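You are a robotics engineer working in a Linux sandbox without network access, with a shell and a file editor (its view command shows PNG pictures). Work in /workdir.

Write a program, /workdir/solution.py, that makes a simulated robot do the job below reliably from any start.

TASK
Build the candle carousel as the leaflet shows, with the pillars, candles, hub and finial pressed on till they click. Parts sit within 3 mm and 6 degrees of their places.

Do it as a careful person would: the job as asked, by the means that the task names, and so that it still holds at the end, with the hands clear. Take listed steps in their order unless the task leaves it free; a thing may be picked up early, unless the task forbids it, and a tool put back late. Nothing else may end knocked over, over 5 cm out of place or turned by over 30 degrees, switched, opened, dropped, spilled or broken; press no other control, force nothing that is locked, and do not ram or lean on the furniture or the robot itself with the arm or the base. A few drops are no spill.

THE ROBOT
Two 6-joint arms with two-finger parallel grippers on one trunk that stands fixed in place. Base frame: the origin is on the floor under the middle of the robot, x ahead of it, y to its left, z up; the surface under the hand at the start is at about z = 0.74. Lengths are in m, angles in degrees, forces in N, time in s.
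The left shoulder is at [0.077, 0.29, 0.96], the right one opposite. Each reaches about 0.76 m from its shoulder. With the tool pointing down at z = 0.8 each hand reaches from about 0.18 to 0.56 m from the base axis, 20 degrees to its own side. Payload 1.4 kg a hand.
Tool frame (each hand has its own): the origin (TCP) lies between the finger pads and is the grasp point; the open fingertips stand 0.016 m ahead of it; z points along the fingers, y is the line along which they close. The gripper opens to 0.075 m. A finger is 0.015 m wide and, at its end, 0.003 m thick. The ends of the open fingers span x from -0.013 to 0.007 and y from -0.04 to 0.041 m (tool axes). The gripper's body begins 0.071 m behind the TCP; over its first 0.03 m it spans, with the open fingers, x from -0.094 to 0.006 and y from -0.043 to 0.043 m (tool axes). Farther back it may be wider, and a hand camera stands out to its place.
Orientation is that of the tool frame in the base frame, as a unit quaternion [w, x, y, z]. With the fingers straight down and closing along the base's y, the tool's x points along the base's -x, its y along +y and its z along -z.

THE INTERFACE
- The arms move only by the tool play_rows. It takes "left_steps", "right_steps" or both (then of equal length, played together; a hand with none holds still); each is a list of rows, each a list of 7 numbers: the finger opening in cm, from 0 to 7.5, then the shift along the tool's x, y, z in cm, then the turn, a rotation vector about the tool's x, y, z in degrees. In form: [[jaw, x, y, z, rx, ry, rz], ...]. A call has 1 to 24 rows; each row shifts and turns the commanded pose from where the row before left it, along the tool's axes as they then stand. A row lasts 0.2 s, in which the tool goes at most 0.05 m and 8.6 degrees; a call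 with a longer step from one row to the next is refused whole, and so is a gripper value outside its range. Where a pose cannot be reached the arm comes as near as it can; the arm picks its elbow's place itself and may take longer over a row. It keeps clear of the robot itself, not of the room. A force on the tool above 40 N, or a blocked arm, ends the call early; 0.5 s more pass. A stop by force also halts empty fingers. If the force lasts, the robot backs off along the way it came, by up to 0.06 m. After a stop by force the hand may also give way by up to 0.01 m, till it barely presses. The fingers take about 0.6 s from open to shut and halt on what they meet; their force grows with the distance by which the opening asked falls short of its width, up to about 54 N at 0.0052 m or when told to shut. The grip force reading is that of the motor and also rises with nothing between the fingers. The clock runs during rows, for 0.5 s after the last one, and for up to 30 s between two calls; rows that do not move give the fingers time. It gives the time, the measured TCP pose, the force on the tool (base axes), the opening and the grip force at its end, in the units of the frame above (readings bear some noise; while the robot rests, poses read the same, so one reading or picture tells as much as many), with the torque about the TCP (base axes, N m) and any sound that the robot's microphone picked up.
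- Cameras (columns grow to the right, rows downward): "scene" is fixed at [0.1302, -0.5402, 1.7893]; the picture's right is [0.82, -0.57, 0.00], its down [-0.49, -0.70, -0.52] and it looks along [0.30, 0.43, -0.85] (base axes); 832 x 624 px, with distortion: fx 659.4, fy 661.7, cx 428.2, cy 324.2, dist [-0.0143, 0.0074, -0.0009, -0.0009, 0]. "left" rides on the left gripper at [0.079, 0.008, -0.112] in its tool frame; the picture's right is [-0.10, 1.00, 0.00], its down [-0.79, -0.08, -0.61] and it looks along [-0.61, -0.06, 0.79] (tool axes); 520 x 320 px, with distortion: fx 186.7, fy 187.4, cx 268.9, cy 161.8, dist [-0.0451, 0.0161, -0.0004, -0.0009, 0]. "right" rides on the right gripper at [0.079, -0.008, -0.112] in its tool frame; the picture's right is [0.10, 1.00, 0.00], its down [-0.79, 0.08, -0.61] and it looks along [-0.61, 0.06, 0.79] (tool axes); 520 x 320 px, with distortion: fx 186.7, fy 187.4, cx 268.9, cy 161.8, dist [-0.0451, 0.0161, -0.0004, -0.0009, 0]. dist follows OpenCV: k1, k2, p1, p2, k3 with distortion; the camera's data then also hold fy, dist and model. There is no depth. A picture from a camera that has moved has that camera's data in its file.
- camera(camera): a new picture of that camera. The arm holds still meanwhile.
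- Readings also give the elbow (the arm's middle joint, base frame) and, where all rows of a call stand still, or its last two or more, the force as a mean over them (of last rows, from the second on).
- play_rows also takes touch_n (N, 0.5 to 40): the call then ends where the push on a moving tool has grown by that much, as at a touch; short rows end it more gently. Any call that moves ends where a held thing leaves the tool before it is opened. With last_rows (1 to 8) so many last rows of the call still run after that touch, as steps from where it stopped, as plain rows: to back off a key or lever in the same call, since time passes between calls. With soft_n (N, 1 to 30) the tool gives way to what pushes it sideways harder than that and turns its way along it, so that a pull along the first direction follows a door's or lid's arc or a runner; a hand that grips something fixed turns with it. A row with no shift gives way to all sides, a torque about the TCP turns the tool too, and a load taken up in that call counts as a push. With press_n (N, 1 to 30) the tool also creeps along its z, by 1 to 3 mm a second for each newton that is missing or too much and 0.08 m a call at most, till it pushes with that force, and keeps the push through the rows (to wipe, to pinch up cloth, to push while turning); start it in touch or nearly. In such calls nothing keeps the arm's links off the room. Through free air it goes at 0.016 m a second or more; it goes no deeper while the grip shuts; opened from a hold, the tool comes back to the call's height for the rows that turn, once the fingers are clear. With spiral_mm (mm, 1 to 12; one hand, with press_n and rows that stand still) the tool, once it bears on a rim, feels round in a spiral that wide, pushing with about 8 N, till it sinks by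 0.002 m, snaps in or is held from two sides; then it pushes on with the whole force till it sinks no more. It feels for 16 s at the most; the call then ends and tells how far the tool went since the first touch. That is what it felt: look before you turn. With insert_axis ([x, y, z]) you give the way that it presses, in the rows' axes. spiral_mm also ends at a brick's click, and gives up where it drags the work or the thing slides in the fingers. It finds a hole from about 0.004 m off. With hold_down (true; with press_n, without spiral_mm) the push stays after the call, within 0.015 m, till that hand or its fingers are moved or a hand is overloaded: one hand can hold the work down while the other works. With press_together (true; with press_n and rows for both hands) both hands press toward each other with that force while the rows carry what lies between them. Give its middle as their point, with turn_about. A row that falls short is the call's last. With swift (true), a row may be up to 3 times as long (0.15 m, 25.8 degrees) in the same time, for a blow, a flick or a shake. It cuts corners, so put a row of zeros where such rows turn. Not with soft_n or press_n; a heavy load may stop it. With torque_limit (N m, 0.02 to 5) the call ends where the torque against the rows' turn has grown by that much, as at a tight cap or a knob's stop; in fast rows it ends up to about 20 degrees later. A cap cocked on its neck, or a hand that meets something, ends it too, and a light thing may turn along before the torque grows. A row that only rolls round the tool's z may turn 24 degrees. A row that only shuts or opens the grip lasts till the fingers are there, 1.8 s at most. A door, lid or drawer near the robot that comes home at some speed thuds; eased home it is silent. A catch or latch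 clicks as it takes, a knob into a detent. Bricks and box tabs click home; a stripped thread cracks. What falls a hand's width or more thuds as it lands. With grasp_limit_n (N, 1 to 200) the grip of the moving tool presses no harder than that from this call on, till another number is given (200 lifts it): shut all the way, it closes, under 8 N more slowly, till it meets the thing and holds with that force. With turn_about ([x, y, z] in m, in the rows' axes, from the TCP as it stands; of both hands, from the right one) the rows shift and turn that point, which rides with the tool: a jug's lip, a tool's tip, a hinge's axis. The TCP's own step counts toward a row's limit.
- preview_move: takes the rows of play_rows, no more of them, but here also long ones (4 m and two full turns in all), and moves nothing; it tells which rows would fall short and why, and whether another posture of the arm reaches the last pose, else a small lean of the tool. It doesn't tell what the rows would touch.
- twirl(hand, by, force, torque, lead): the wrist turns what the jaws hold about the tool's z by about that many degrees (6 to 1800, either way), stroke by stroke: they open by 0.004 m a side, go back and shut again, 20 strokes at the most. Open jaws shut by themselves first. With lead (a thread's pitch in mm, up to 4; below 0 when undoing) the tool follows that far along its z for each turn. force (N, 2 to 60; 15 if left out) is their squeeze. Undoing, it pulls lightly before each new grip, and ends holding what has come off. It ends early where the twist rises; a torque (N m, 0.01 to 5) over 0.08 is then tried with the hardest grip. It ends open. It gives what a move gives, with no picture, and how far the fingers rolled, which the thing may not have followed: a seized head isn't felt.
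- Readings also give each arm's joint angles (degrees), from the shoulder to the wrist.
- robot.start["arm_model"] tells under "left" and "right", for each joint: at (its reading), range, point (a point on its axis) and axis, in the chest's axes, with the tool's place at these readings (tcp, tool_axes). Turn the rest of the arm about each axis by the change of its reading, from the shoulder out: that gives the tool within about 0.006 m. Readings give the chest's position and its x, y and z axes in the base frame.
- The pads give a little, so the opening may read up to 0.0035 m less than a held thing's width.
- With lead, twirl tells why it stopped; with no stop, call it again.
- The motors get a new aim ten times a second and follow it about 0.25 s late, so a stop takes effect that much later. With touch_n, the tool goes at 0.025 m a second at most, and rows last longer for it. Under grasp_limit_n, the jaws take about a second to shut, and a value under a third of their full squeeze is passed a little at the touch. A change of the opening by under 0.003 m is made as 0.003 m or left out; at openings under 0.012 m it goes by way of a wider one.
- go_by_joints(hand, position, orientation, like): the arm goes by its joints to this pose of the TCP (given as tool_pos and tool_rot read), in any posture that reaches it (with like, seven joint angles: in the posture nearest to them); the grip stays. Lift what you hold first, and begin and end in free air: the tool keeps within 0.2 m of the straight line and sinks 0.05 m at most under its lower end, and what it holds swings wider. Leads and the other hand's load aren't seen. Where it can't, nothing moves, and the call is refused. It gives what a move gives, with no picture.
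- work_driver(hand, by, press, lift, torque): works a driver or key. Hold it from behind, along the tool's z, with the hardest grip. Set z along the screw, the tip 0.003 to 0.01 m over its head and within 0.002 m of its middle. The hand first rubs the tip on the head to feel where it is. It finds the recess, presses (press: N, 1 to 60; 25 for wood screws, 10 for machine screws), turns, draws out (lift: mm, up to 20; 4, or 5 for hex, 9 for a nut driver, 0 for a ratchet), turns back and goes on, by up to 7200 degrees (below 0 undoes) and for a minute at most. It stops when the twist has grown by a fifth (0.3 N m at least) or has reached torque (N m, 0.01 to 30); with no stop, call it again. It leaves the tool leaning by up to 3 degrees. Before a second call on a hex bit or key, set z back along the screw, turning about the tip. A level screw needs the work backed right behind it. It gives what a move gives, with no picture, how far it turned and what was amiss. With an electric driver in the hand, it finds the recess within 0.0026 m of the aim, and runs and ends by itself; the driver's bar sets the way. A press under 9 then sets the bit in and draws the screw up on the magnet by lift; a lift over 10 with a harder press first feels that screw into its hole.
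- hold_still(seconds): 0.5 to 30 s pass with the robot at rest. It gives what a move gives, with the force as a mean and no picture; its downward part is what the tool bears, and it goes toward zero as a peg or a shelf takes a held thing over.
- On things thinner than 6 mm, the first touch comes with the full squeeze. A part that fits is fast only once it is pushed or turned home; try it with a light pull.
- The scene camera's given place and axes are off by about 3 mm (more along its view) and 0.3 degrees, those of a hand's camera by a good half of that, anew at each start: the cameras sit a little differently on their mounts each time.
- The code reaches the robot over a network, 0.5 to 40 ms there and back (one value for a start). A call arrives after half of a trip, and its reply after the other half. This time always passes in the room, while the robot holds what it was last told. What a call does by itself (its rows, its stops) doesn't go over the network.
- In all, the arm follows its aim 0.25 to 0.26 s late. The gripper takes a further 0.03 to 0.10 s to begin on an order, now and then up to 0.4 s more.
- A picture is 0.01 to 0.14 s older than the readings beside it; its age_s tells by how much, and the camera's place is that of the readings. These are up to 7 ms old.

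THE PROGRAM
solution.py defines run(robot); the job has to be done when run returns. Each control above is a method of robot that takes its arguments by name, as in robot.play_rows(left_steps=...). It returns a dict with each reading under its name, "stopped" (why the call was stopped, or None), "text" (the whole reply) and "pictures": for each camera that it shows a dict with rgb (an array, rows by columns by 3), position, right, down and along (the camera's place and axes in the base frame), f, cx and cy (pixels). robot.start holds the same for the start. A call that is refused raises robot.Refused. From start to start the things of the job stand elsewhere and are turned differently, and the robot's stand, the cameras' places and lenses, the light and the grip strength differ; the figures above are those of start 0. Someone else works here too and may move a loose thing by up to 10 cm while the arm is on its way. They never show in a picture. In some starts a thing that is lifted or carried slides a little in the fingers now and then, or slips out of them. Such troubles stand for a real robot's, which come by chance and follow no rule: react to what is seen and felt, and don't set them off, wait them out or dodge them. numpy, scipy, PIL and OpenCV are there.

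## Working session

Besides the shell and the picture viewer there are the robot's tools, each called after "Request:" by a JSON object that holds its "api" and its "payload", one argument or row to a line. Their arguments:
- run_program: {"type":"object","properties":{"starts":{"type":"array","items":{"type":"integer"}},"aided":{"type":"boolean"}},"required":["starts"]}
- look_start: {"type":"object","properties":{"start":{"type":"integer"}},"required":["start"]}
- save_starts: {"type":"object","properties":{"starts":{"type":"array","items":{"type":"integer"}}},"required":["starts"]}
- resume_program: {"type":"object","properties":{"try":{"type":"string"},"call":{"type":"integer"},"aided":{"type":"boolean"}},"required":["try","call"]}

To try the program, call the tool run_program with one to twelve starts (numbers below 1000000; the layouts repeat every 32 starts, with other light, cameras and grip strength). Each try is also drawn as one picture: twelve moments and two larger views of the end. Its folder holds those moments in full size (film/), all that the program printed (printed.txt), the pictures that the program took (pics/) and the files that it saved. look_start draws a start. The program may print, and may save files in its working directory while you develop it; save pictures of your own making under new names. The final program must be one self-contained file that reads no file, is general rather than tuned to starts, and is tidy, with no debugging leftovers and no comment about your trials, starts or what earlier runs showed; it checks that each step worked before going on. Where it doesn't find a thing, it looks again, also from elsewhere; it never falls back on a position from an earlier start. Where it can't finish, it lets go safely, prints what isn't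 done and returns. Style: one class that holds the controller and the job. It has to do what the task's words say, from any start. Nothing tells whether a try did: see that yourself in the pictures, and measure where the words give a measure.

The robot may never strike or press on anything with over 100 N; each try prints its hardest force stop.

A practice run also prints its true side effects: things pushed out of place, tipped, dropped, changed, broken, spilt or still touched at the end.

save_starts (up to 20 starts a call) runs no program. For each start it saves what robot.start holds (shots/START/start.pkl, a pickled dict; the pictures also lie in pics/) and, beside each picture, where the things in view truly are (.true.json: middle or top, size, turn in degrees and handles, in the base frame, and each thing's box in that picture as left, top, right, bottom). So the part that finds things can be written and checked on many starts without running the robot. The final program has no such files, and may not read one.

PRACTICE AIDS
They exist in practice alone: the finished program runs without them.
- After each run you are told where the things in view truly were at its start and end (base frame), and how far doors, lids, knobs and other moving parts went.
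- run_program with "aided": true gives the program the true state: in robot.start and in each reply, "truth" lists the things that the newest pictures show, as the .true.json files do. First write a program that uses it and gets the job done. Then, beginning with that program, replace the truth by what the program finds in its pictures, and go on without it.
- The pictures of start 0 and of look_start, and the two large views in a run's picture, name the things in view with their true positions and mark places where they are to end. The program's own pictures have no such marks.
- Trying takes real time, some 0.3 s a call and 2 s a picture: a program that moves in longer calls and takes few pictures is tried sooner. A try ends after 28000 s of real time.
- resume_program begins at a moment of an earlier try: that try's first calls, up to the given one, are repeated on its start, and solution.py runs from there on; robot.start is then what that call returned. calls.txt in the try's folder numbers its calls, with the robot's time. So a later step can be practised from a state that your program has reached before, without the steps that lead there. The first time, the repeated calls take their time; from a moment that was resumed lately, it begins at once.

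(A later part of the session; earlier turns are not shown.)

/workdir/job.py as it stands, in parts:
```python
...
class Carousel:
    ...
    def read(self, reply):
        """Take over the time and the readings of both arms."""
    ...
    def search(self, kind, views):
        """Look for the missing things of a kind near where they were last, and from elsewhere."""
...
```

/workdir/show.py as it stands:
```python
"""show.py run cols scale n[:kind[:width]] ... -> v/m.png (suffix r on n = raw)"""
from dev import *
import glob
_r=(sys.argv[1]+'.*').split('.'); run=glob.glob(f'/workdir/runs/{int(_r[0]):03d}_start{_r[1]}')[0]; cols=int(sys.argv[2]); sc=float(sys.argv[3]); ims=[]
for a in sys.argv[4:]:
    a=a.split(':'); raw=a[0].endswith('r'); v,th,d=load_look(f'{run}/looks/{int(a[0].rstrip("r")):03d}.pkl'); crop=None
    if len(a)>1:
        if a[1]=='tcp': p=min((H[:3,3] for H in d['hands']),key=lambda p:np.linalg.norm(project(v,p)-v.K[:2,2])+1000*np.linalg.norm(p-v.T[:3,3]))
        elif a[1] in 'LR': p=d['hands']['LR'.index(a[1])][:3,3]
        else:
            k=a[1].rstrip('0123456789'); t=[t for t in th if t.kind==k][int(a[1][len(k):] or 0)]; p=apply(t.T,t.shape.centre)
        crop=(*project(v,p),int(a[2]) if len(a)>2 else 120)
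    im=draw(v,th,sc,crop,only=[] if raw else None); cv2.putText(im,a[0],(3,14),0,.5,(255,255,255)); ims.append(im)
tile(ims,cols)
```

```bash
cd /workdir && grep -v "LOOK\|CHECKPOINT\|^$" runs/062_start105/log.txt | head -50 | cut -c1-200
```

```text
[0]    STEP survey
[0]    SIGHT leaflet 0.92 new [779.1 147.6 741. ] False 
[0]    SIGHT base 0.91 new [512.8  36.8 740. ] False 
[0]    SIGHT tray 0.89 new [467.9 338.7 740. ] False 
[0]    SIGHT rack 0.83 new [ 394.1 -197.2  740. ] False 
[0]    SIGHT yoke 1.20 new [ 627.9 -392.8  740. ] False 
[0]    SIGHT turntable 0.86 new [ 412.7 -468.6  740. ] False 
[0]    SIGHT pillar 0.80 new [ 455.4 -152.7  750. ] True 
[0]    SIGHT vane 1.24 new [392.6 342.  764.3] True 
[0]    SIGHT vane 1.24 new [395.9 417.1 764.3] True 
[0]    SIGHT vane 1.29 new [692.1 291.7 752.9] False 
[0]    SIGHT vane 1.27 new [603.6 435.6 752.2] False 
[0]    SIGHT vane 1.16 new [456.  593.9 752.3] False 
[0]    SIGHT vane 1.14 new [370.7 229.8 770.2] False 
[0]    SIGHT tree 1.17 new [ 613.7 -173.7  740.3] False 
[0]    SIGHT tree 1.13 new [ 567.9 -162.9  739.6] False 
[0]    SIGHT finial 1.12 new [352.8 -77.5 747.8] False 
[0]    pick vane [-32.8  35.2   0.    0.   -0.   21.9] 3 73 76
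[0]    pick vane [ 26.7 -36.9   0.    0.    0.   20.7] 3 74 75
[0]    pick vane [0. 0. 0. 0. 0. 0.] 3 0 87
[0]    pick vane [0. 0. 0. 0. 0. 0.] 3 0 65
[0]    CATCH [681.8 368.7 752.3] rate 2.1 cost 3.3 due 28.4 left [ 0.6 -0.  -0.8] [0.7 0.6 0.5]
[22]    DOUBT leaflet 0.03/134 -0.00 0.01 [779.1 147.6 741. ]
[22]    DOUBT tray 0.14/14 0.00 0.00 [467.9 338.7 740. ]
[22]    DOUBT vane 0.16/80 0.05 0.08 [659.3 326.9 753. ]
[22]    DOUBT vane 0.05/109 -0.56 1.00 [658.7 378.3 752.5]
[22]    SIGHT vane 0.89 was 0.05 [682.6 368.7 752.3] False [23.9 -9.5 -0.2]
[22]    caught up [23.9 -9.4  0. ] [682.6 368.7 752.3] lead 8.5
[22]    TROUBLE the vane has crept out of the jaws' way
[22]    STEP survey
[22]    DOUBT tray 0.57/498 0.34 0.98 [467.9 338.5 740. ]
[22]    SIGHT hub 1.15 new [318.4  35.5 740. ] False 
[22]    DOUBT vane 0.35/53 0.23 0.97 [392.8 342.  764.3]
[22]    DOUBT vane 0.08/56 -0.34 0.97 [659.3 326.9 753. ]
[22]    SIGHT vane 0.99 was 0.08 [616.6 348.8 751.7] False [-42.7  21.9  -1.3]
[22]    pick vane [0. 0. 0. 0. 0. 0.] 3 0 3
[22]    pick vane [-21.7   4.2   0.   -0.    0.    9.9] 3 51 55
[40]    SIGHT block 1.19 new [ 412.4 -340.3  740. ] False 
[40]    SIGHT pillar 1.01 new [ 442.2 -255.7  750. ] True 
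[40]    SIGHT pillar 0.92 new [ 448.9 -204.   750. ] True 
[40]    SIGHT candle 0.86 new [ 394.3 -197.1  746. ] True 
[40]    SIGHT candle 0.81 new [ 401.  -145.5  746. ] True 
[40]    SIGHT candle 0.76 new [ 387.6 -248.6  746. ] True 
[40]    DOUBT vane 0.27/74 0.40 1.00 [720.4 358.1 752.3]
[40]    DOUBT vane 0.20/103 0.12 1.00 [594.3 353.3 751.7]
[40]    SIGHT vane 1.20 was 0.27 [737.3 359.2 751.8] False [16.9  1.1 -0.5]
[40]    SIGHT vane 1.19 was 0.20 [572.2 354.7 757.1] False [-22.1   1.4   5.4]
[40]    SIGHT tree 0.81 new [ 308.7 -289.5  746.8] False 
[47]    DOUBT vane 0.05/63 -0.01 1.00 [737.3 359.2 751.7]
[47]    SIGHT vane 1.09 was 0.05 [767.2 366.7 751.8] False [29.9  7.5  0.1]
```

```bash
cd /workdir && sed -n 871,1100p runs/062_start203/log.txt | sed 's/  */ /g; s/\[ /[/g' | grep -v "^$" | cut -c1-210 | head -120
```

```text
[1713] MOVE finial left cost 4.9 from [591.4 380. 747.4] to hub [455.3 -9.9 960. ] grip [0. 0. 20.] [-0.6 0. -0.8] [0. 1. 0.]
[1728] LOOK 265 left moved [-0.1 1.3 -0.3 -0.1 -0. 0.2] 0.50s 
[1728] DOUBT finial 0.62/42 0.53 1.00 [591.1 380.2 747.1]
[1728] confirm finial 0.62/42 True [-0.3 0.2 -0.3] [-0.3 -0.7 -0.5]
[1730] LOOK 266 left moved [0.1 0.2 0.7 -0. -0.1 -0.1] 0.41s tray 0.48/42
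[1733] shut 17.4 18.6 [1.4 0.4 1.1]
[1734] LOOK 267 left moved [-0. 0.2 -0.5 0.2 0.1 0.1] 0.34s fini 0.83/27
[1734] load 0.83/27
[1742] LOOK 268 left moved [0.4 0.7 -0.7 -0. 0.2 0. ] 0.63s fini 0.32/30
[1742] load 0.32/30
[1742] SLID? 10 0.53/16 0.74/18
[1742] LOOK 268 left moved [0. 0.1 -0. -0. 0. 0. ] 0.60s fini 0.64/26
[1742] SLID [-12. -0. 12.] [0.1 -0.7 0.1]
[1742] LOOK 269 scene moved [-0. 0. -0. -0. -0. -0.] 0.70s hub 0.24/25
[1742] DOUBT tray 0.57/307 0.48 1.00 [363.1 289.1 739.9]
[1742] SIGHT tray 0.60 was 0.57 [363. 288.9 740. ] False [-0.1 -0.2 0.1]
[1746] LOOK 270 left moved [0.8 0.2 -0.5 0. 0. 0. ] 0.60s hub 0.50/20 fini 0.53/27
[1746] load 0.53/27
[1746] LOOK 271 scene moved [-0. 0. -0. -0. -0. -0.] 0.74s hub 0.49/32
[1746] DOUBT tray 0.59/311 0.48 1.00 [363. 289. 739.9]
[1746] SIGHT tray 0.62 was 0.59 [362.9 288.9 740. ] False [-0.1 -0.1 0.1]
[1749] LOOK 272 left moved [0.1 -0.1 0.3 -0. 0. 0. ] 0.65s hub 0.53/21 fini 0.58/27
[1749] load 0.58/27
[1757] down 11 -0.2,0.2,0.4/0.0 -0.2,0.4,-3.3/0.0 -0.0,0.6,-7.4/0.0 -0.2,-0.3,-11.3/0.0
[1757] home [-0.2 -0.3 0.2] [-0.1 0.7 -0.1] soft 6.2
[1762] push 14 [0.3 -0.4 -0.7] 0
[1767] push 18 [-0.1 -0.4 -1.5] 0
[1772] push 22 [-0.3 -1.5 -0.8] 0
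[1777] push 26 [-2. -2.6 -0. ] 0
[1780] LOOK 273 left moved [-0.4 -1.1 -0.4 0. 0.2 -0.2] 0.76s hub 0.47/40 fini 0.06/37
[1780] RELEASED finial 0.06/37 [0. -0. 0.2] tilt 0.1
[1780] CHECKPOINT c1360 call 1360 real 1906 robot 1031
[1780] STEP finial
[1780] LOOK 274 scene moved [0. 0. -0. -0. 0. -0.] 0.64s hub 0.20/35
[1780] DOUBT tray 0.56/308 0.45 1.00 [363. 289. 739.9]
[1780] SEARCH finial [455.9 -8.8 740. ] right
[1794] LOOK 275 right moved [-0.3 -0.9 0.6 0. -0.2 -0.1] 0.44s fing 0.48/106
[1794] SEARCH finial [482.8 -14.6 740. ] right
[1798] LOOK 276 right moved [0.2 -0.5 0. 0.1 -0.2 -0.1] 0.74s pill 0.51/56 fing 0.48/106
[1798] SEARCH finial [646.6 -305. 740. ] right
[1802] LOOK 277 right moved [-0.2 0.4 0.3 0. 0. 0.3] 0.27s fing 0.33/99
[1802] SEARCH finial [413.7 16.3 740. ] left
[1812] LOOK 278 left moved [0.4 0.6 -0.6 -0.1 -0.1 0.1] 0.80s vane 0.54/30
[1812] SEARCH finial [563.7 -54.4 740. ] right
[1822] LOOK 279 right moved [-2.6 -0.4 -1.4 -0.1 0.1 0.2] 0.61s fing 0.47/106
[1822] SEARCH finial [578.4 -148.7 740. ] right
[1824] play r 28 at [542.9 -231.8 925.7] w 75.0 right hand out of reach, approached as far as the arm can: row 2 (row 2: joint 4 at its end (1 is at the shoulder); short by 0.009 m and 0.0 degrees)
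[1825] play r 28 at [541.5 -232.2 927.7] w 75.0 right hand out of reach, approached as far as the arm can: row 1 (row 1: joint 4 at its end (1 is at the shoulder); short by 0.008 m and 0.0 degrees)
[1826] play r 28 at [541.8 -231.7 930.6] w 75.0 right hand out of reach, approached as far as the arm can: row 1 (row 1: joint 4 at its end (1 is at the shoulder); short by 0.008 m and 0.0 degrees)
[1826] LOOK 280 scene moved [0. -0. 0. 0. 0. 0.] 0.68s hub 0.36/48
[1826] SEARCH finial [414. 86.5 740. ] left
[1836] LOOK 281 left moved [0.4 0.3 -0.1 -0.1 -0.1 0.1] 0.65s 
[1836] SEARCH finial [382.4 121.6 740. ] left
[1844] LOOK 282 left moved [-0.6 -0.3 0.3 -0. -0.1 -0.2] 0.46s 
[1844] SEARCH finial [586.7 69.8 740. ] right
[1849] LOOK 283 scene moved [0. -0. 0. 0. 0. 0.] 0.50s hub 0.38/46
[1849] SEARCH finial [650.5 140.9 740. ] left
[1854] LOOK 284 left moved [0.2 0.3 0.2 0.1 -0. 0.1] 0.53s cand 0.47/56
[1854] CHECKPOINT c1389 call 1389 real 1945 robot 1057
[1854] STEP finial
[1854] LOOK 285 scene moved [0. -0. 0. 0. 0. 0.] 0.66s hub 0.32/47 yoke 0.54/109 tray 0.53/318
[1854] DOUBT tray 0.53/318 0.31 1.00 [363.2 289.2 740. ]
[1854] SEARCH finial [455.9 -8.8 740. ] right
[1867] LOOK 286 right moved [-0. -0.8 0.4 0. -0.1 -0.2] 0.79s cand 0.52/43 fing 0.46/106
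[1867] SEARCH finial [443.7 -13.5 740. ] right
[1871] LOOK 287 right moved [-0.1 0.9 0.2 0.1 -0.1 0.2] 0.66s pill 0.53/44 cand 0.51/42 fing 0.45/106
[1871] SEARCH finial [543.3 506.1 740. ] left
[1881] LOOK 288 left moved [0.1 0.8 0.1 0.1 -0.1 -0.1] 0.23s 
[1881] SEARCH finial [420.6 50.7 740. ] left
[1890] LOOK 289 left moved [0.5 0.4 0. -0. -0.1 0.2] 0.60s 
[1890] SEARCH finial [557.2 43.6 740. ] left
[1893] LOOK 290 left moved [-0.1 -1.3 0.6 0. 0. -0.2] 0.61s 
[1893] SEARCH finial [522.3 448.6 740. ] left
[1897] LOOK 291 left moved [0.2 -0.1 0.3 -0.1 -0. -0. ] 0.27s 
[1897] SEARCH finial [590.1 145.9 740. ] left
[1900] LOOK 292 left moved [0.4 1.5 -0.3 0.1 -0. -0. ] 0.81s cand 0.53/42 tray 0.52/50
[1900] DOUBT tray 0.52/50 0.00 0.00 [363.1 289.3 740. ]
[1900] SEARCH finial [542.3 42.2 740. ] left
[1903] LOOK 293 left moved [0.2 0.4 0.3 0.1 0.1 0.1] 0.63s cand 0.55/35
[1903] SEARCH finial [295.6 0.4 740. ] right
[1916] LOOK 294 right moved [0.4 0.5 -1.3 0.2 0.2 -0.2] 0.50s cand 0.55/32 fing 0.43/98
[1916] SEARCH finial [359.3 183.8 740. ] left
[1929] LOOK 295 left moved [0.3 1. 0.1 -0. -0.2 0.1] 0.50s 
[1929] CHECKPOINT c1418 call 1418 real 1983 robot 1081
[1929] STEP finial
[1929] LOOK 296 scene moved [-0. -0. 0. 0. 0. 0.] 0.60s hub 0.34/50
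[1929] SEARCH finial [455.9 -8.8 740. ] left
[1940] LOOK 297 left moved [-0.1 -0.4 0.4 -0.1 -0.1 0.1] 0.72s 
[1940] SEARCH finial [453.3 -17.2 740. ] left
[1949] LOOK 298 left moved [0.2 0.3 -0.4 -0. -0.3 0.1] 0.67s vane 0.50/18
[1949] SEARCH finial [293.9 -326.2 740. ] right
[1960] LOOK 299 right moved [1. -0.6 -0.7 -0.3 -0.5 -0.1] 0.37s fing 0.32/96
[1960] SEARCH finial [466.6 -24.8 740. ] right
[1966] LOOK 300 right moved [-0.7 -0.7 -0.4 -0. 0.1 -0. ] 0.66s cand 0.54/42 vane 0.37/24 fing 0.47/106
[1966] SEARCH finial [379.2 -46.1 740. ] right
[1971] LOOK 301 right moved [-0.2 -0. 0.2 0.1 -0. -0. ] 0.58s vane 0.45/28 fing 0.46/107
[1971] SEARCH finial [513.9 411.8 740. ] left
[1980] LOOK 302 left moved [-0.2 0.4 -0. 0.3 -0. -0. ] 0.24s 
[1980] SEARCH finial [531.3 -126.1 740. ] right
[1988] LOOK 303 right moved [0.4 -0.2 0.6 0.1 -0.7 0.1] 0.38s turn 0.16/73 tree 0.08/34 leaf 0.54/64 rack 0.30/375 pill 0.05/72 cand 0.11/28 base 0.12/188 bloc 0.51/90 fing 0.36/98
[1988] DOUBT leaflet 0.54/64 0.00 0.01 [698.2 11.7 744. ]
[1988] DOUBT base 0.12/188 0.10 0.24 [454.7 -9.7 740.9]
[1988] DOUBT rack 0.30/375 0.48 1.00 [295.9 -239.6 739.8]
[1988] SIGHT rack 0.78 was 0.30 [284.5 -239.9 740. ] False [-11.4 -0.3 0.2]
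[1988] DOUBT block 0.51/90 0.59 0.77 [315.5 -391.1 740. ]
[1988] SIGHT block 0.93 was 0.51 [303.5 -390.9 740. ] False [-12. 0.2 -0. ]
[1988] SEARCH finial [620.8 -28.6 740. ] right
[1991] play r 31 at [533.7 -170.5 897. ] w 75.0 right hand out of reach, approached as far as the arm can: row 1 (row 1: joint 4 at its end (1 is at the shoulder); short by 0.01 m and 0.0 degrees)
[1992] play r 31 at [533.3 -170.8 900.2] w 75.0 right hand out of reach, approached as far as the arm can: row 1 (row 1: joint 4 at its end (1 is at the shoulder); short by 0.008 m and 0.0 degrees)
[1992] play r 31 at [531. -170.4 906.1] w 75.0 right hand out of reach, approached as far as the arm can: row 1 (row 1: joint 4 at its end (1 is at the shoulder); short by 0.008 m and 0.0 degrees)
[1992] LOOK 304 scene moved [0. -0. 0. 0. 0. 0.] 0.67s hub 0.34/50 rack 0.36/211 bloc 0.31/95
[1992] DOUBT rack 0.36/211 0.69 1.00 [284.5 -239.9 740. ]
[1992] SIGHT rack 1.21 was 0.36 [295.9 -239.4 740. ] False [11.4 0.5 -0. ]
[1992] DOUBT block 0.31/95 0.50 1.00 [303.4 -391. 740. ]
[1992] SIGHT block 1.11 was 0.31 [315.4 -390.9 740. ] False [12.1 0.1 -0. ]
[1992] SEARCH finial [460.2 102.1 740. ] left
[2003] LOOK 305 left moved [0.2 0.7 0.5 -0.2 0.1 0.1] 0.74s 
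[2003] SEARCH finial [602.6 -459.4 740. ] right
[2012] LOOK 306 right moved [0.2 -1.2 -0.5 -0.5 -0.3 0.5] 0.25s rack 0.07/236 bloc 0.07/131 fing 0.41/84
[2012] DOUBT rack 0.07/236 -0.01 0.52 [296. -239.2 740. ]
```

```bash
cd /workdir && export OMP_NUM_THREADS=1; python3 show.py 62.203 3 4 267r:tcp:110 268r:tcp:110 268:tcp:110 272r:tcp:110 272:tcp:110 273:tcp:110 ; grep -n "HELD\|heard" runs/062_start203/log.txt | tail -8 | cut -c1-250
```

```text
263:[459]  play r 18 {'firm': True} at [413.3 -72.4 832.8] w 15.7 heard: snap
377:[764]  play l 21 {'firm': True} at [505.2  78.5 807. ] w 12.6 heard: snap
405:[815]  play r 21 {'firm': True} at [498.3 -98.2 806.5] w 12.6 heard: snap
431:[866]  play r 21 {'firm': True} at [357.3  -8.3 806.2] w 12.6 heard: snap
457:[906]  play r 1  at [449.1 -13.9 918.1] w 25.8 heard: pop
458:[907]  play r 1  at [449.4 -14.1 915.2] w 25.8 heard: snap, pop
461:[908]  play r 1 {'firm': True} at [450.2 -14.  914. ] w 39.8 heard: snap
487:[947]  play r 23 {'firm': True} at [449.  -11.3 954.7] w 54.6 heard: snap
```

View /workdir/v/m.png

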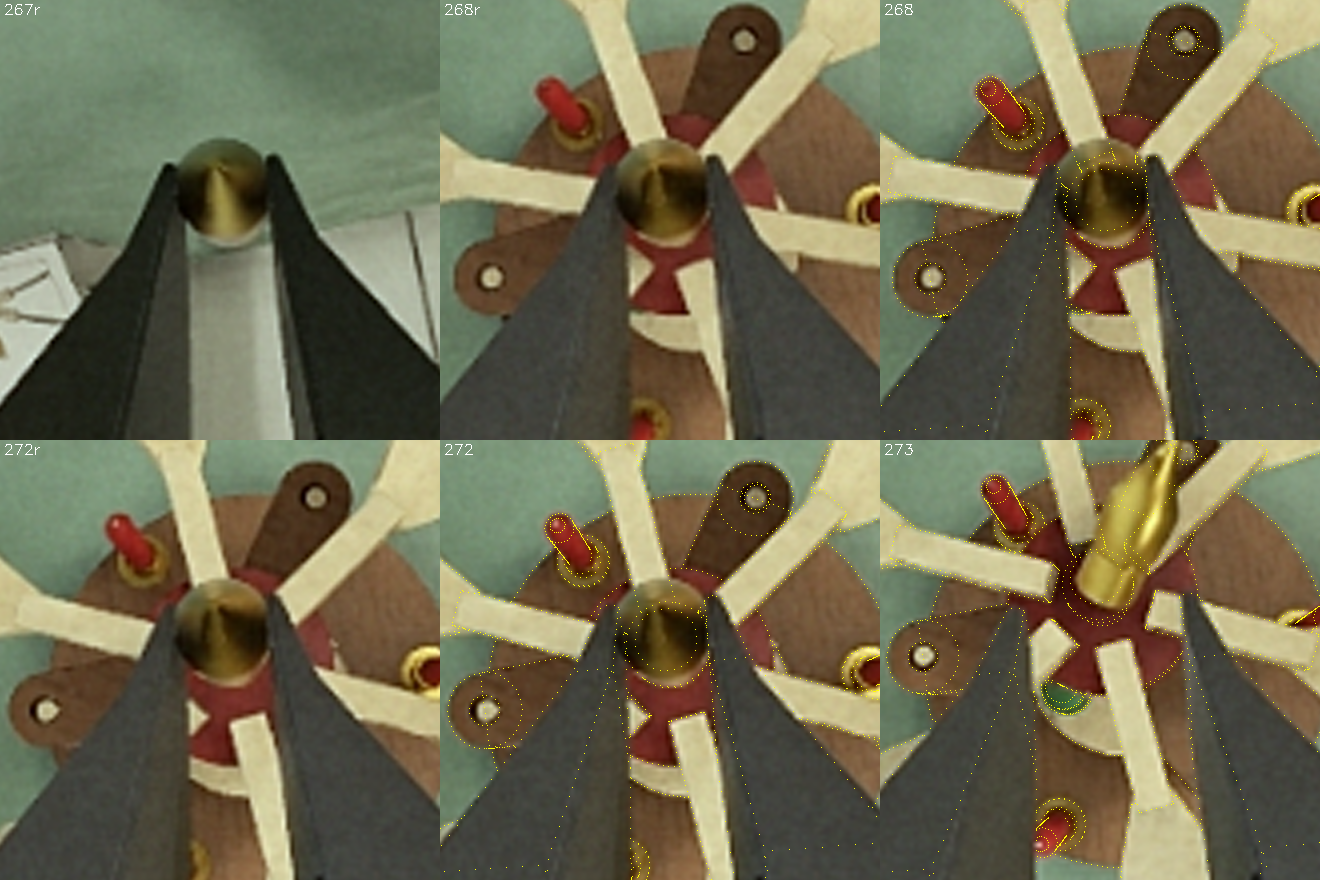

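```bash
cd /workdir && python3 - <<'E'
import glob,re
for f in sorted(glob.glob('runs/05[0-9]_*/log.txt')+glob.glob('runs/06*/log.txt')):
    L=open(f).read().split('\n'); kind=None
    for i,l in enumerate(L):
        m=re.search(r'MOVE (\w+)',l)
        if m: kind=m.group(1)
        if re.search(r' SLID \[',l):
            q=[x for x in L[i-3:i] if 'SLID?' in x]
            nxt=[re.sub(r'\[\d+\] +','',x)[:45] for x in L[i+1:i+60] if re.search('TROUBLE|RELEASED| SLID \[',x)][:1]
            print(f[5:17],kind,re.sub(' +',' ',q[-1]) if q else '',re.sub(' +',' ',l.split('SLID')[1]),nxt)
E
```

```text
050_start0/l vane [1048] SLID? 54 0.44/59 0.89/76  [8.5 0.5 0.8] [ 0.5 10.3 -1.2] ['RELEASED vane 0.04/67 [ 1.4  0.2 -2.2] tilt 0']
050_start1/l vane [101] SLID? 56 0.69/57 1.02/87  [ 5.9 0.8 -5.4] [ 0.3 5.7 -2.2] ['RELEASED vane 0.30/128 [ 5.  -3.6 -1.3] tilt ']
050_start19/ vane [905] SLID? 24 0.23/26 0.59/55  [-3. 0.2 -0.9] [-0.7 -0.1 1. ] ['RELEASED vane 0.74/164 [ 0.3 -0.  -0.2] tilt ']
050_start19/ vane [1455] SLID? 48 0.61/76 0.65/81  [6.4 0.4 5.1] [ 0.3 8.9 -0.6] ['RELEASED vane 0.62/128 [0.5 0.  0.6] tilt 2.4']
050_start27/ vane [1056] SLID? 11 0.06/9 0.96/126  [-4.3 -0.3 -4.2] [ 0.5 -28.1 1. ] ['RELEASED vane 0.04/117 [-0.7  3.2  1.6] tilt ']
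050_start27/ vane [1580] SLID? 54 0.83/101 0.64/74  [ 3.5 -3. 0.1] [7.2 2.3 0.8] ['RELEASED vane 0.08/149 [ 0.2 -0.1 -0.6] tilt ']
051_start30/ finial [1348] SLID? 9 0.55/12 0.78/17  [ 2.6 0.1 -3.9] [ 0.3 6.7 -1.3] ['RELEASED finial 0.29/39 [-5.3  0.9  0.8] tilt']
052_start66/ finial [88] SLID? 11 0.68/15 0.91/21  [ 8.2 0. -10.1] [-0.2 10.6 1.9] ['RELEASED finial 0.58/48 [-4.3  0.2 -6.5] tilt']
052_start67/ vane [1359] SLID? 58 0.58/65 0.70/90  [2.5 0.2 1. ] [-0.2 9.9 0.5] ['TROUBLE the vane would not go in']
052_start67/ vane [1745] SLID? 12 0.51/14 0.93/41  [ 5.5 -0.6 5. ] [ 4. 5.3 -5.8] ['RELEASED vane 0.88/77 [-12.6  11.8   4.7] til']
052_start78/ yoke [602] SLID? 53 0.00/0 0.13/50 0.00/0 0.00/0 0.00/0 1.07/349  [10.7 -0.5 16.2] [-5.7 -1.6 -4. ] ['TROUBLE the yoke slipped out']
053_start21/ vane [101] SLID? 1 0.00/0 0.73/57  [-13.7 -0.1 7.7] [ 2.7 -0.1 4.8] ['RELEASED vane 0.00/103 [0. 0. 0.] tilt 0.0']
053_start30/ finial [1601] SLID? 10 0.59/11 0.82/19  [ 5.3 -0.8 -3.9] [ 0. 16.4 -0.1] ['RELEASED finial 0.03/41 [-3.6  0.2  0.2] tilt']
053_start41/ finial [634] SLID? 14 0.84/18 0.94/22  [ 2.5 -0.7 -4.6] [ 0.2 -2.5 1.2] ['RELEASED finial 0.81/46 [-0.3  2.6 -1.8] tilt']
053_start41/ vane [926] SLID? 25 0.36/31 0.96/92  [ 7.6 1.3 -1. ] [-1.6 0.9 2.4] ['RELEASED vane 0.89/169 [0.7 0.  1.4] tilt 2.6']
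053_start69/ vane [1064] SLID? 4 0.68/14 0.49/11  [-3.5 -0. -0.1] [-0.8 -8.1 0.3] ['RELEASED vane 0.92/118 [0.  3.1 2.2] tilt 1.6']
053_start89/ yoke [636] SLID? 163 0.51/192 0.36/130 0.99/321 0.00/0 0.98/317 0.97/312  [ 0. -0.3 0.2] [-5.9 0.1 -5.7] ['RELEASED yoke 0.76/368 [-0.  -0.1 -0.4] tilt ']
053_start91/ vane [109] SLID? 12 0.42/12 0.76/25  [ 8.6 -0.8 -8.7] [ 3.9 -22.1 -4.1] ['RELEASED vane 0.01/52 [0.1 3.5 0.1] tilt 1.4']
054_start19/ None [27] SLID? 5 0.00/0 0.84/19  [-10.7 -0. 4.8] [-6.5 -6. -2.3] ['RELEASED vane 0.12/51 [-1.1  4.6 -0.7] tilt 1']
055_start73/ turntable [195] SLID? 2 0.22/2 0.73/26  [ 4.1 0.7 -13. ] [ 0.6 28.5 2.1] ['RELEASED vane 0.14/31 [0.1 0.1 7.3] tilt 0.6']
057_start101 turntable [153] SLID? 29 0.21/49 0.57/118  [ 9.8 -1.5 43.8] [-28.9 -1.7 -32.4] ['RELEASED turntable 0.91/228 [-0.1  0.1  0.2] ']
057_start104 None [27] SLID? 67 0.90/87 0.93/90  [-2.7 0.1 -4.1] [-1.4 4. 1. ] ['RELEASED vane 0.24/126 [ 3.3 -3.3 -2.1] tilt ']
062_start101 vane [1054] SLID? 7 0.56/14 0.86/20  [ 2.5 1.2 -13.1] [-5.7 -7.5 -1.2] ['RELEASED vane 0.19/51 [ 1.4 -3.8 -1.6] tilt 3']
062_start2/l vane [233] SLID? 6 0.33/13 0.47/19  [-3.9 -0.7 -0.3] [-2.8 -6.6 4.8] ['TROUBLE there is no place for the vane']
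062_start203 finial [1666] SLID? 10 0.67/13 1.01/22  [ 8.9 0.7 -7.4] [-0.8 18. 1.5] ['RELEASED finial 0.10/50 [-0.8  0.2  0. ] tilt']
062_start203 finial [1742] SLID? 10 0.53/16 0.74/18  [-12. -0. 12.] [ 0.1 -0.7 0.1] ['RELEASED finial 0.06/37 [ 0.  -0.   0.2] tilt']
062_start206 vane [1085] SLID? 5 0.06/5 0.55/59  [-0.4 -0.1 -2.5] [-0.4 4.1 1. ] ['RELEASED vane 0.15/91 [-0.2  7.8  0.3] tilt 4']<stdin>:9: SyntaxWarning: invalid escape sequence '\['
```

View /workdir/runs/062_start203/film.png

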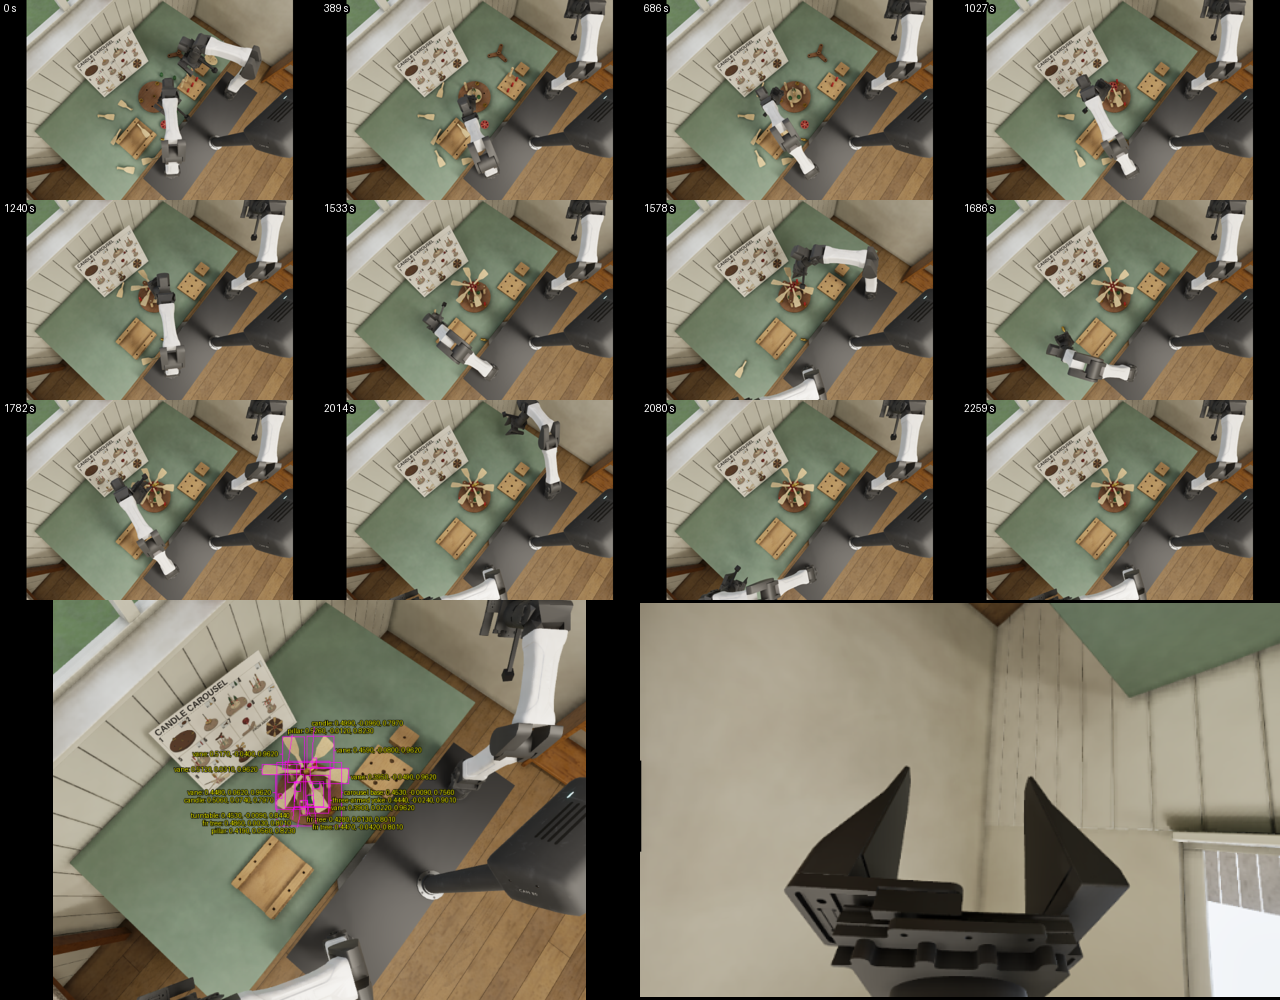

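```bash
cd /workdir && sed -n 273,386p runs/062_start203/log.txt | sed 's/  */ /g; s/\[ /[/g' | grep -v "^$\|DOUBT\|SIGHT\|scene" | cut -c1-190 | head -100
```

```text
[461] MOVE candle left cost 0.6 from [294. -187. 746.1] to base [506.2 74.4 759.5] grip [0. 0. 45.] [0.6 0. -0.8] [0. 1. 0.]
[478] LOOK 81 left moved [-0.4 -0.7 -0.1 -0.2 -0.1 -0. ] 1.03s 
[478] confirm candle 0.62/52 True [-0. 0. 0.] [-0. 0. 0.]
[481] LOOK 82 left moved [0.7 0.5 0.1 0. -0.2 0.2] 0.99s 
[484] shut 12.6 13.8 [0.5 -1.3 1.3]
[490] LOOK 83 left moved [-0.3 -0.4 -0. -0. 0.2 -0.2] 1.01s cand 0.63/46
[490] DRAWN rack 0.93/366 [3.2 -4.2 32.9] [-1. -0.3 -0.3]
[497] LOOK 84 left moved [-0.4 -0.8 0.7 -0.1 -0.1 -0.1] 2.62s cand 0.78/62
[497] load 0.78/62
[501] LOOK 86 left moved [0.2 0. -0.3 0. 0. -0. ] 2.67s cand 0.82/60
[501] load 0.82/60
[511] down 14 0.7,0.1,2.7/0.0 0.1,-0.5,1.6/0.0 0.2,-0.0,0.2/0.0 0.0,-0.2,-0.0/0.0 -0.1,0.2,-0.2/0.7 -0.8,-0.6,-0.7/1.3 -0.9,-0.7,-0.6/2.0 -1.2,-0.2,-1.1/2.6 -1.3,0.6,-2.2/3.3 -1.4,0.5,-2.5/3
[515] LOOK 88 left moved [0.6 1.4 0.1 -0. -0.1 0.1] 2.34s cand 0.77/62
[515] load 0.77/62
[526] down 13 -1.1,0.7,3.1/0.0 -0.9,-0.1,1.5/0.0 -0.5,-0.1,0.3/0.0 -0.6,-0.3,0.4/0.0 -0.6,0.2,-0.1/0.6 -0.6,0.4,-0.1/1.3 -0.8,0.5,-0.3/1.9 -0.7,0.6,-0.6/2.6 -0.7,1.0,-1.5/3.2 -0.8,1.3,-1.8/3
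[529] LOOK 89 left moved [0.1 -0.3 0.1 0.1 0. 0.1] 0.83s cand 0.79/61
[529] load 0.79/61
[540] down 14 0.1,0.0,1.3/0.0 0.4,0.2,1.0/0.0 0.5,0.2,0.6/0.7 0.6,-0.1,0.7/1.3 0.6,0.3,0.4/2.0 -0.3,-0.9,0.0/2.6 0.2,-0.3,0.1/3.3
[543] LOOK 90 left moved [-0.3 -0.4 0.3 -0.1 -0. -0.1] 2.98s cand 0.77/61
[543] load 0.77/61
[556] down 17 0.0,-0.6,1.9/0.0 0.2,-0.2,1.1/0.0 0.2,-0.2,1.1/0.0 0.1,-0.3,0.8/0.7 -0.3,-0.4,0.7/1.3 -0.1,-0.5,1.0/2.0 -0.1,-0.4,0.7/2.6 0.2,0.6,0.3/3.3
[559] LOOK 92 left moved [0.7 1.1 -0.2 0.1 -0.1 0.2] 1.90s cand 0.77/63
[559] load 0.77/63
[569] down 10 -1.7,-0.4,1.3/0.0 -1.2,-0.9,1.0/0.0 -0.8,-0.5,0.9/0.6 -0.8,-0.7,0.9/1.3 -1.0,-1.3,0.3/1.9 -0.6,-0.9,0.6/1.9 -0.4,-1.1,0.7/2.6 -0.3,-0.6,0.2/3.2
[572] LOOK 93 left moved [-0.3 -0.6 0.2 -0. 0. -0.1] 1.65s cand 0.79/62
[572] load 0.79/62
[583] down 15 0.2,-0.1,2.7/0.0 0.2,-0.4,1.5/0.0 0.5,0.1,1.3/0.0 0.0,-1.2,1.1/0.7 0.6,-0.1,1.1/1.3 0.3,-0.9,1.0/2.0 0.2,-0.8,0.7/2.6 0.3,-0.4,0.4/3.3
[586] LOOK 94 left moved [-0.2 -1. 0. 0. -0.1 -0.1] 0.70s cand 0.78/62
[586] load 0.78/62
[595] down 13 0.3,-0.0,2.2/0.0 1.5,0.1,0.4/0.0 2.1,-0.2,0.5/0.0 1.6,-1.2,0.5/0.6 1.2,-0.1,0.2/1.3 0.9,-0.5,-0.0/1.9 0.5,0.3,-0.8/2.6 0.4,0.1,-0.7/2.6 0.3,0.5,-1.2/3.2
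[598] LOOK 96 left moved [0.5 1.8 -0.1 0.1 -0. 0.2] 2.78s cand 0.79/61
[598] load 0.79/61
[608] down 10 -1.8,-0.2,2.0/0.0 -1.4,-0.7,1.6/0.0 -1.2,-0.4,1.4/0.6 -1.3,-0.5,0.9/1.3 -1.6,-0.8,1.0/1.9 -1.4,-0.6,0.7/2.6 -1.0,-0.3,0.4/3.2
[611] LOOK 97 left moved [-0.8 -1.6 0.2 -0.1 0.1 -0.2] 2.41s cand 0.80/60
[611] load 0.80/60
[621] down 13 -0.5,-0.1,1.5/0.0 -0.3,-0.3,1.3/0.0 -0.3,-0.6,1.4/0.6 0.1,-0.2,1.1/1.3 -0.0,-0.4,1.1/1.9 0.1,-0.5,1.3/2.6 0.5,0.5,0.6/3.2 0.5,0.1,0.7/3.2
[624] LOOK 98 left moved [0.6 1.5 -0.3 0. -0.1 0.3] 2.45s cand 0.76/60
[624] load 0.76/60
[636] down 15 -1.7,0.7,2.2/0.0 -0.8,0.4,1.5/0.0 -0.7,0.4,1.5/0.0 -0.5,0.6,1.2/0.7 -0.6,0.3,1.0/1.3 -0.7,-0.2,0.9/2.0 -0.5,0.1,0.8/2.6 -0.6,0.2,0.5/3.3
[639] LOOK 100 left moved [-0. 0. 0.4 -0. -0.1 -0. ] 0.82s cand 0.79/59
[639] load 0.79/59
[650] down 12 1.1,-1.8,2.2/0.0 1.6,-0.9,1.5/0.0 1.7,-1.0,1.5/0.0 1.2,-1.7,1.7/0.6 1.5,-0.7,1.3/1.3 1.4,-0.7,1.3/1.9 1.3,-0.5,1.0/2.6 1.3,-0.6,0.8/3.2
[653] LOOK 101 left moved [-0.5 -1.3 -0.1 -0. 0. -0.2] 0.89s cand 0.80/60
[653] load 0.80/60
[664] down 15 -1.1,-0.9,2.2/0.0 -0.4,0.1,1.7/0.0 -0.5,-0.4,1.2/0.6 -0.5,-0.4,1.2/1.3 -0.6,-0.1,1.1/1.9 -0.1,0.8,1.1/2.6 -0.5,0.1,0.7/3.2
[666] TROUBLE the candle would not go in
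[666] CHECKPOINT c522 call 522 real 756 robot 352
[666] STEP candle
[668] LOOK 102 left moved [0.2 0.7 -0.3 -0. -0.1 0.1] 1.32s cand 0.82/61
[668] load 0.82/61
[670] LOOK 103 left moved [-0.8 -1.5 0.5 -0. -0. -0.1] 2.38s cand 0.72/61 yoke 0.24/19
[670] load 0.72/61
[674] LOOK 105 left moved [0.1 -0. -0.2 0. -0. 0. ] 1.79s cand 0.67/60 bloc 0.50/16
[674] load 0.67/60
[683] down 11 0.3,0.0,1.8/0.0 0.7,-0.3,1.2/0.0 0.7,-0.1,1.3/0.0 0.6,-0.5,0.9/0.7 0.7,-0.1,0.7/1.4 0.1,-1.2,0.4/2.1 -0.0,-1.4,0.7/2.8
[686] LOOK 107 left moved [-1. -0.2 -1.4 0.1 0.3 -0.1] 1.48s cand 0.65/58
[686] load 0.65/58
[696] down 11 -0.7,-0.3,0.6/0.0 -0.7,-0.0,0.1/0.0 -0.4,0.1,-0.3/0.7 -0.7,-0.5,-0.4/1.4 0.0,0.5,-0.1/2.1 -0.1,0.3,-0.5/2.8
[699] LOOK 108 left moved [0.4 0.2 1.1 -0.1 -0.2 0.1] 1.96s cand 0.63/59 bloc 0.47/16
[699] load 0.63/59
[707] down 11 -0.5,-0.1,2.3/0.0 0.6,-0.3,1.4/0.0 0.6,-0.6,1.3/0.0 1.0,0.0,1.2/0.7 0.3,-0.6,0.7/1.4 1.1,0.4,0.8/2.1 0.8,-0.6,1.0/2.7
[710] LOOK 109 left moved [0.3 0.4 -0.1 0. 0. 0.1] 1.44s cand 0.71/55
[710] load 0.71/55
[719] down 12 0.3,0.4,1.3/0.0 0.1,-0.6,0.7/0.0 0.9,0.1,1.2/0.0 0.9,0.0,1.1/0.7 1.1,-0.3,0.9/1.4 0.6,-1.3,0.5/2.1 1.2,-0.1,0.1/2.8
[722] LOOK 111 left moved [0.6 1.2 0.4 -0. -0. 0.1] 0.50s cand 0.66/54
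[722] load 0.66/54
[732] down 11 -0.5,-0.5,3.0/0.0 0.1,0.1,2.1/0.0 0.0,-0.3,1.8/0.0 0.1,-0.2,1.5/0.7 0.3,0.4,1.7/1.4 -0.0,-0.0,1.3/2.1 -0.2,-0.1,0.9/2.7
[735] LOOK 112 left moved [-0.8 -1.5 0.2 -0. 0. -0.3] 2.17s cand 0.68/55
[735] load 0.68/55
[744] down 12 0.1,0.1,2.7/0.0 0.3,-0.3,1.5/0.0 -0.1,-1.4,1.6/0.0 0.6,-0.5,1.3/0.7 0.6,-0.5,1.4/1.4 1.2,0.5,1.1/2.1 1.3,0.8,0.7/2.8
[747] LOOK 113 left moved [-0.3 -0.5 -0.1 0.1 0.1 -0. ] 0.76s cand 0.68/55
[747] load 0.68/55
[759] down 17 0.4,0.9,2.0/0.0 0.5,-0.4,0.1/0.0 0.9,0.3,-0.2/0.0 0.6,0.4,-0.6/0.7 0.5,0.6,-0.9/1.4 0.3,0.9,-0.8/2.1 -0.1,0.9,-1.4/2.8 -0.5,1.0,-7.6/2.8 -0.2,0.6,-8.7/1.4 -0.3,0.4,-9.0/1.4
[759] home [-1. 3. 3.] [0.1 0.6 0. ] soft 4.9
[764] play l 21 {'firm': True} at [505.2 78.5 807. ] w 12.6 heard: snap
[764] push 16 [-0.5 1.3 -0.6] 1
[766] high 2.4
[766] pick candle [0. 0. 1.8 0. 0. 0. ] 0 8 2
[766] LOOK 114 left moved [-0.1 -0.6 -0.3 0. -0. 0.1] 1.92s 
[766] RELEASED candle 0.74/67 [-0. -0. 2.] tilt 0.0
```

```bash
cd /workdir && head -42 runs/062_start105/calls.txt | cut -c1-110; grep -v "CHECKPOINT\|^$" runs/062_start105/log.txt | sed -n 2,110p | grep "LOOK\|vane\|CATCH\|caught\|STEP\|WAIT" | sed 's/  */ /g' | cut -c1-150
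```

```text
1 5.5 s hold_still
2 5.5 s camera
3 15.4 s hold_still
4 15.4 s camera
5 17.3 s camera
6 22.0 s play_rows
7 23.0 s hold_still
8 23.0 s camera
9 25.5 s hold_still
10 26.6 s hold_still
11 26.6 s camera
12 31.3 s hold_still
13 31.3 s camera
14 36.2 s play_rows
15 40.1 s play_rows
16 40.1 s camera
17 46.7 s play_rows
18 46.7 s camera
19 52.5 s play_rows
20 52.5 s camera
21 56.2 s play_rows
22 56.2 s camera
23 61.2 s play_rows
24 61.2 s camera
25 65.3 s play_rows
26 69.1 s play_rows
27 69.1 s camera
28 72.8 s play_rows
29 72.8 s camera
30 76.4 s play_rows
31 76.4 s camera
32 82.7 s play_rows
33 83.6 s play_rows
34 83.6 s camera
35 88.2 s play_rows
36 89.2 s hold_still
37 89.2 s camera
38 95.4 s hold_still
39 95.4 s camera
40 100.6 s play_rows
41 100.6 s camera
42 102.6 s play_rows
[0] LOOK 1 scene moved [0. 0. 0. 0. 0. 0.] 0.00s 
[0] SIGHT vane 1.24 new [392.6 342. 764.3] True 
[0] SIGHT vane 1.24 new [395.9 417.1 764.3] True 
[0] SIGHT vane 1.29 new [692.1 291.7 752.9] False 
[0] SIGHT vane 1.27 new [603.6 435.6 752.2] False 
[0] SIGHT vane 1.16 new [456. 593.9 752.3] False 
[0] SIGHT vane 1.14 new [370.7 229.8 770.2] False 
[0] pick vane [-32.8 35.2 0. 0. -0. 21.9] 3 73 76
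[0] pick vane [ 26.7 -36.9 0. 0. 0. 20.7] 3 74 75
[0] pick vane [0. 0. 0. 0. 0. 0.] 3 0 87
[0] pick vane [0. 0. 0. 0. 0. 0.] 3 0 65
[0] CATCH [681.8 368.7 752.3] rate 2.1 cost 3.3 due 28.4 left [ 0.6 -0. -0.8] [0.7 0.6 0.5]
[0] LOOK 3 left moved [-5.3 -2.7 1.2 -1.5 -2.5 -2.1] 5.53s vane 0.47/38
[22] LOOK 4 left moved [ 2.1 -5.3 -2.8 -0.8 0.2 -0.1] 1.84s leaf 0.03/134 vane 0.16/80 vane 0.05/109
[22] DOUBT vane 0.16/80 0.05 0.08 [659.3 326.9 753. ]
[22] DOUBT vane 0.05/109 -0.56 1.00 [658.7 378.3 752.5]
[22] SIGHT vane 0.89 was 0.05 [682.6 368.7 752.3] False [23.9 -9.5 -0.2]
[22] caught up [23.9 -9.4 0. ] [682.6 368.7 752.3] lead 8.5
[22] TROUBLE the vane has crept out of the jaws' way
[22] STEP survey
[22] LOOK 5 scene moved [ 0. 0.9 -1. -0. -0. -0. ] 1.27s vane 0.35/53 vane 0.08/56
[22] DOUBT vane 0.35/53 0.23 0.97 [392.8 342. 764.3]
[22] DOUBT vane 0.08/56 -0.34 0.97 [659.3 326.9 753. ]
[22] SIGHT vane 0.99 was 0.08 [616.6 348.8 751.7] False [-42.7 21.9 -1.3]
[22] pick vane [0. 0. 0. 0. 0. 0.] 3 0 3
[22] pick vane [-21.7 4.2 0. -0. 0. 9.9] 3 51 55
[40] LOOK 7 scene moved [-0.1 0.1 -0.5 -0. -0. -0. ] 2.53s vane 0.27/74 vane 0.20/103
[40] DOUBT vane 0.27/74 0.40 1.00 [720.4 358.1 752.3]
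[40] DOUBT vane 0.20/103 0.12 1.00 [594.3 353.3 751.7]
[40] SIGHT vane 1.20 was 0.27 [737.3 359.2 751.8] False [16.9 1.1 -0.5]
[40] SIGHT vane 1.19 was 0.20 [572.2 354.7 757.1] False [-22.1 1.4 5.4]
[47] LOOK 8 left moved [ 0.2 4.5 -1.4 0.4 -0.3 0.1] 3.35s vane 0.05/63 tree 0.46/61
[47] DOUBT vane 0.05/63 -0.01 1.00 [737.3 359.2 751.7]
[47] SIGHT vane 1.09 was 0.05 [767.2 366.7 751.8] False [29.9 7.5 0.1]
[52] LOOK 9 left moved [-1.3 1.3 -1.6 0.2 -0.1 0. ] 1.45s 
[56] LOOK 10 left moved [-1.9 2.6 4.3 0.5 0.4 -0.2] 1.44s 
[61] LOOK 11 left moved [-4.6 5.5 -1.2 0.4 -0.1 0.3] 2.35s vane 0.01/64
[61] DOUBT vane 0.01/64 -0.52 1.00 [767.2 366.7 751.8]
[61] SIGHT vane 1.25 was 0.01 [821.8 406.5 753.3] False [54.5 39.8 1.5]
[69] LOOK 12 right moved [-2.1 1.4 0.7 1.6 1.2 4.1] 4.71s pill 0.54/39
[73] LOOK 13 right moved [ 0.6 -0.9 -3.2 -0.2 0.4 0.1] 2.89s 
[76] LOOK 14 right moved [-0.9 5.9 1.4 0.7 -0.4 0.2] 1.78s tree 0.55/29
[84] LOOK 15 right moved [-3.1 -1.2 -1.6 0.4 -0.1 -0.1] 3.62s vane 0.11/50
[84] DOUBT vane 0.11/50 -0.50 1.00 [821.7 406.7 753.3]
[84] SIGHT vane 1.10 was 0.11 [851.2 504.9 750.2] False [29.5 98.2 -3. ]
[88] STEP turntable
[88] LOOK 16 scene moved [ 0.3 -0.1 -0.3 0. 0. -0. ] 3.95s tree 0.33/31
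[88] pick vane [0. 0. 0. 0. 0. 0.] 3 0 50
[88] pick vane [0. 0. 0. 0. 0. 0.] 3 0 70
[101] LOOK 18 right moved [ 1.1 -0.1 -0.7 -0. -0.2 -0. ] 1.57s 
[103] LOOK 19 right moved [ 0.4 0.6 -0.5 0.2 0.2 0. ] 1.64s 
[108] LOOK 20 right moved [ 0.3 -0.1 -0.6 -0.2 -0.1 -0. ] 1.65s turn 0.85/156
[118] LOOK 21 right moved [-1.2 -0.7 -2.1 -0.5 -0.1 0.1] 4.13s turn 0.90/157
[118] LOOK 22 scene moved [ 0.1 -0.1 -0.1 0. 0. -0. ] 4.95s 
[122] LOOK 23 right moved [-0.1 0.2 -0.8 -0. -0. -0. ] 3.33s turn 0.90/157
[133] LOOK 24 right moved [ 0.1 -0.5 -0.3 -0.1 0.1 0.1] 4.08s 
[133] STEP tree
[133] LOOK 25 scene moved [ 0.1 0.7 -0.6 -0. 0. -0. ] 1.26s 
[147] LOOK 26 right moved [ 2.1 0.9 -0.7 0. -0.3 -0.2] 3.02s vane 0.31/22 tray 0.39/49 vane 0.42/27
[147] DOUBT vane 0.31/22 0.68 0.89 [374.4 228.5 751.4]
[147] DOUBT vane 0.42/27 0.06 0.61 [393.3 341.2 764.7]
[147] DOUBT vane 0.52/12 0.23 0.33 [573.7 354.4 751.5]
[150] LOOK 27 right moved [ 1. -0.3 1.2 -0.1 -0.1 0. ] 0.97s tray 0.26/40 rack 0.51/36
```

```bash
cd /workdir && export OMP_NUM_THREADS=1; cat show.py | head -30; python3 show.py 62.105 2 1.25 3 4 8 5::420
```

```text
"""show.py run cols scale n[:kind[:width]] ... -> v/m.png (suffix r on n = raw)"""
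from dev import *
import glob
_r=(sys.argv[1]+'.*').split('.'); run=glob.glob(f'/workdir/runs/{int(_r[0]):03d}_start{_r[1]}')[0]; cols=int(sys.argv[2]); sc=float(sys.argv[3]); ims=[]
for a in sys.argv[4:]:
    a=a.split(':'); raw=a[0].endswith('r'); v,th,d=load_look(f'{run}/looks/{int(a[0].rstrip("r")):03d}.pkl'); crop=None
    if len(a)>1:
        if a[1]=='tcp': p=min((H[:3,3] for H in d['hands']),key=lambda p:np.linalg.norm(project(v,p)-v.K[:2,2])+1000*np.linalg.norm(p-v.T[:3,3]))
        elif a[1] in 'LR': p=d['hands']['LR'.index(a[1])][:3,3]
        else:
            k=a[1].rstrip('0123456789'); t=[t for t in th if t.kind==k][int(a[1][len(k):] or 0)]; p=apply(t.T,t.shape.centre)
        crop=(*project(v,p),int(a[2]) if len(a)>2 else 120)
    im=draw(v,th,sc,crop,only=[] if raw else None); cv2.putText(im,a[0],(3,14),0,.5,(255,255,255)); ims.append(im)
tile(ims,cols)
```

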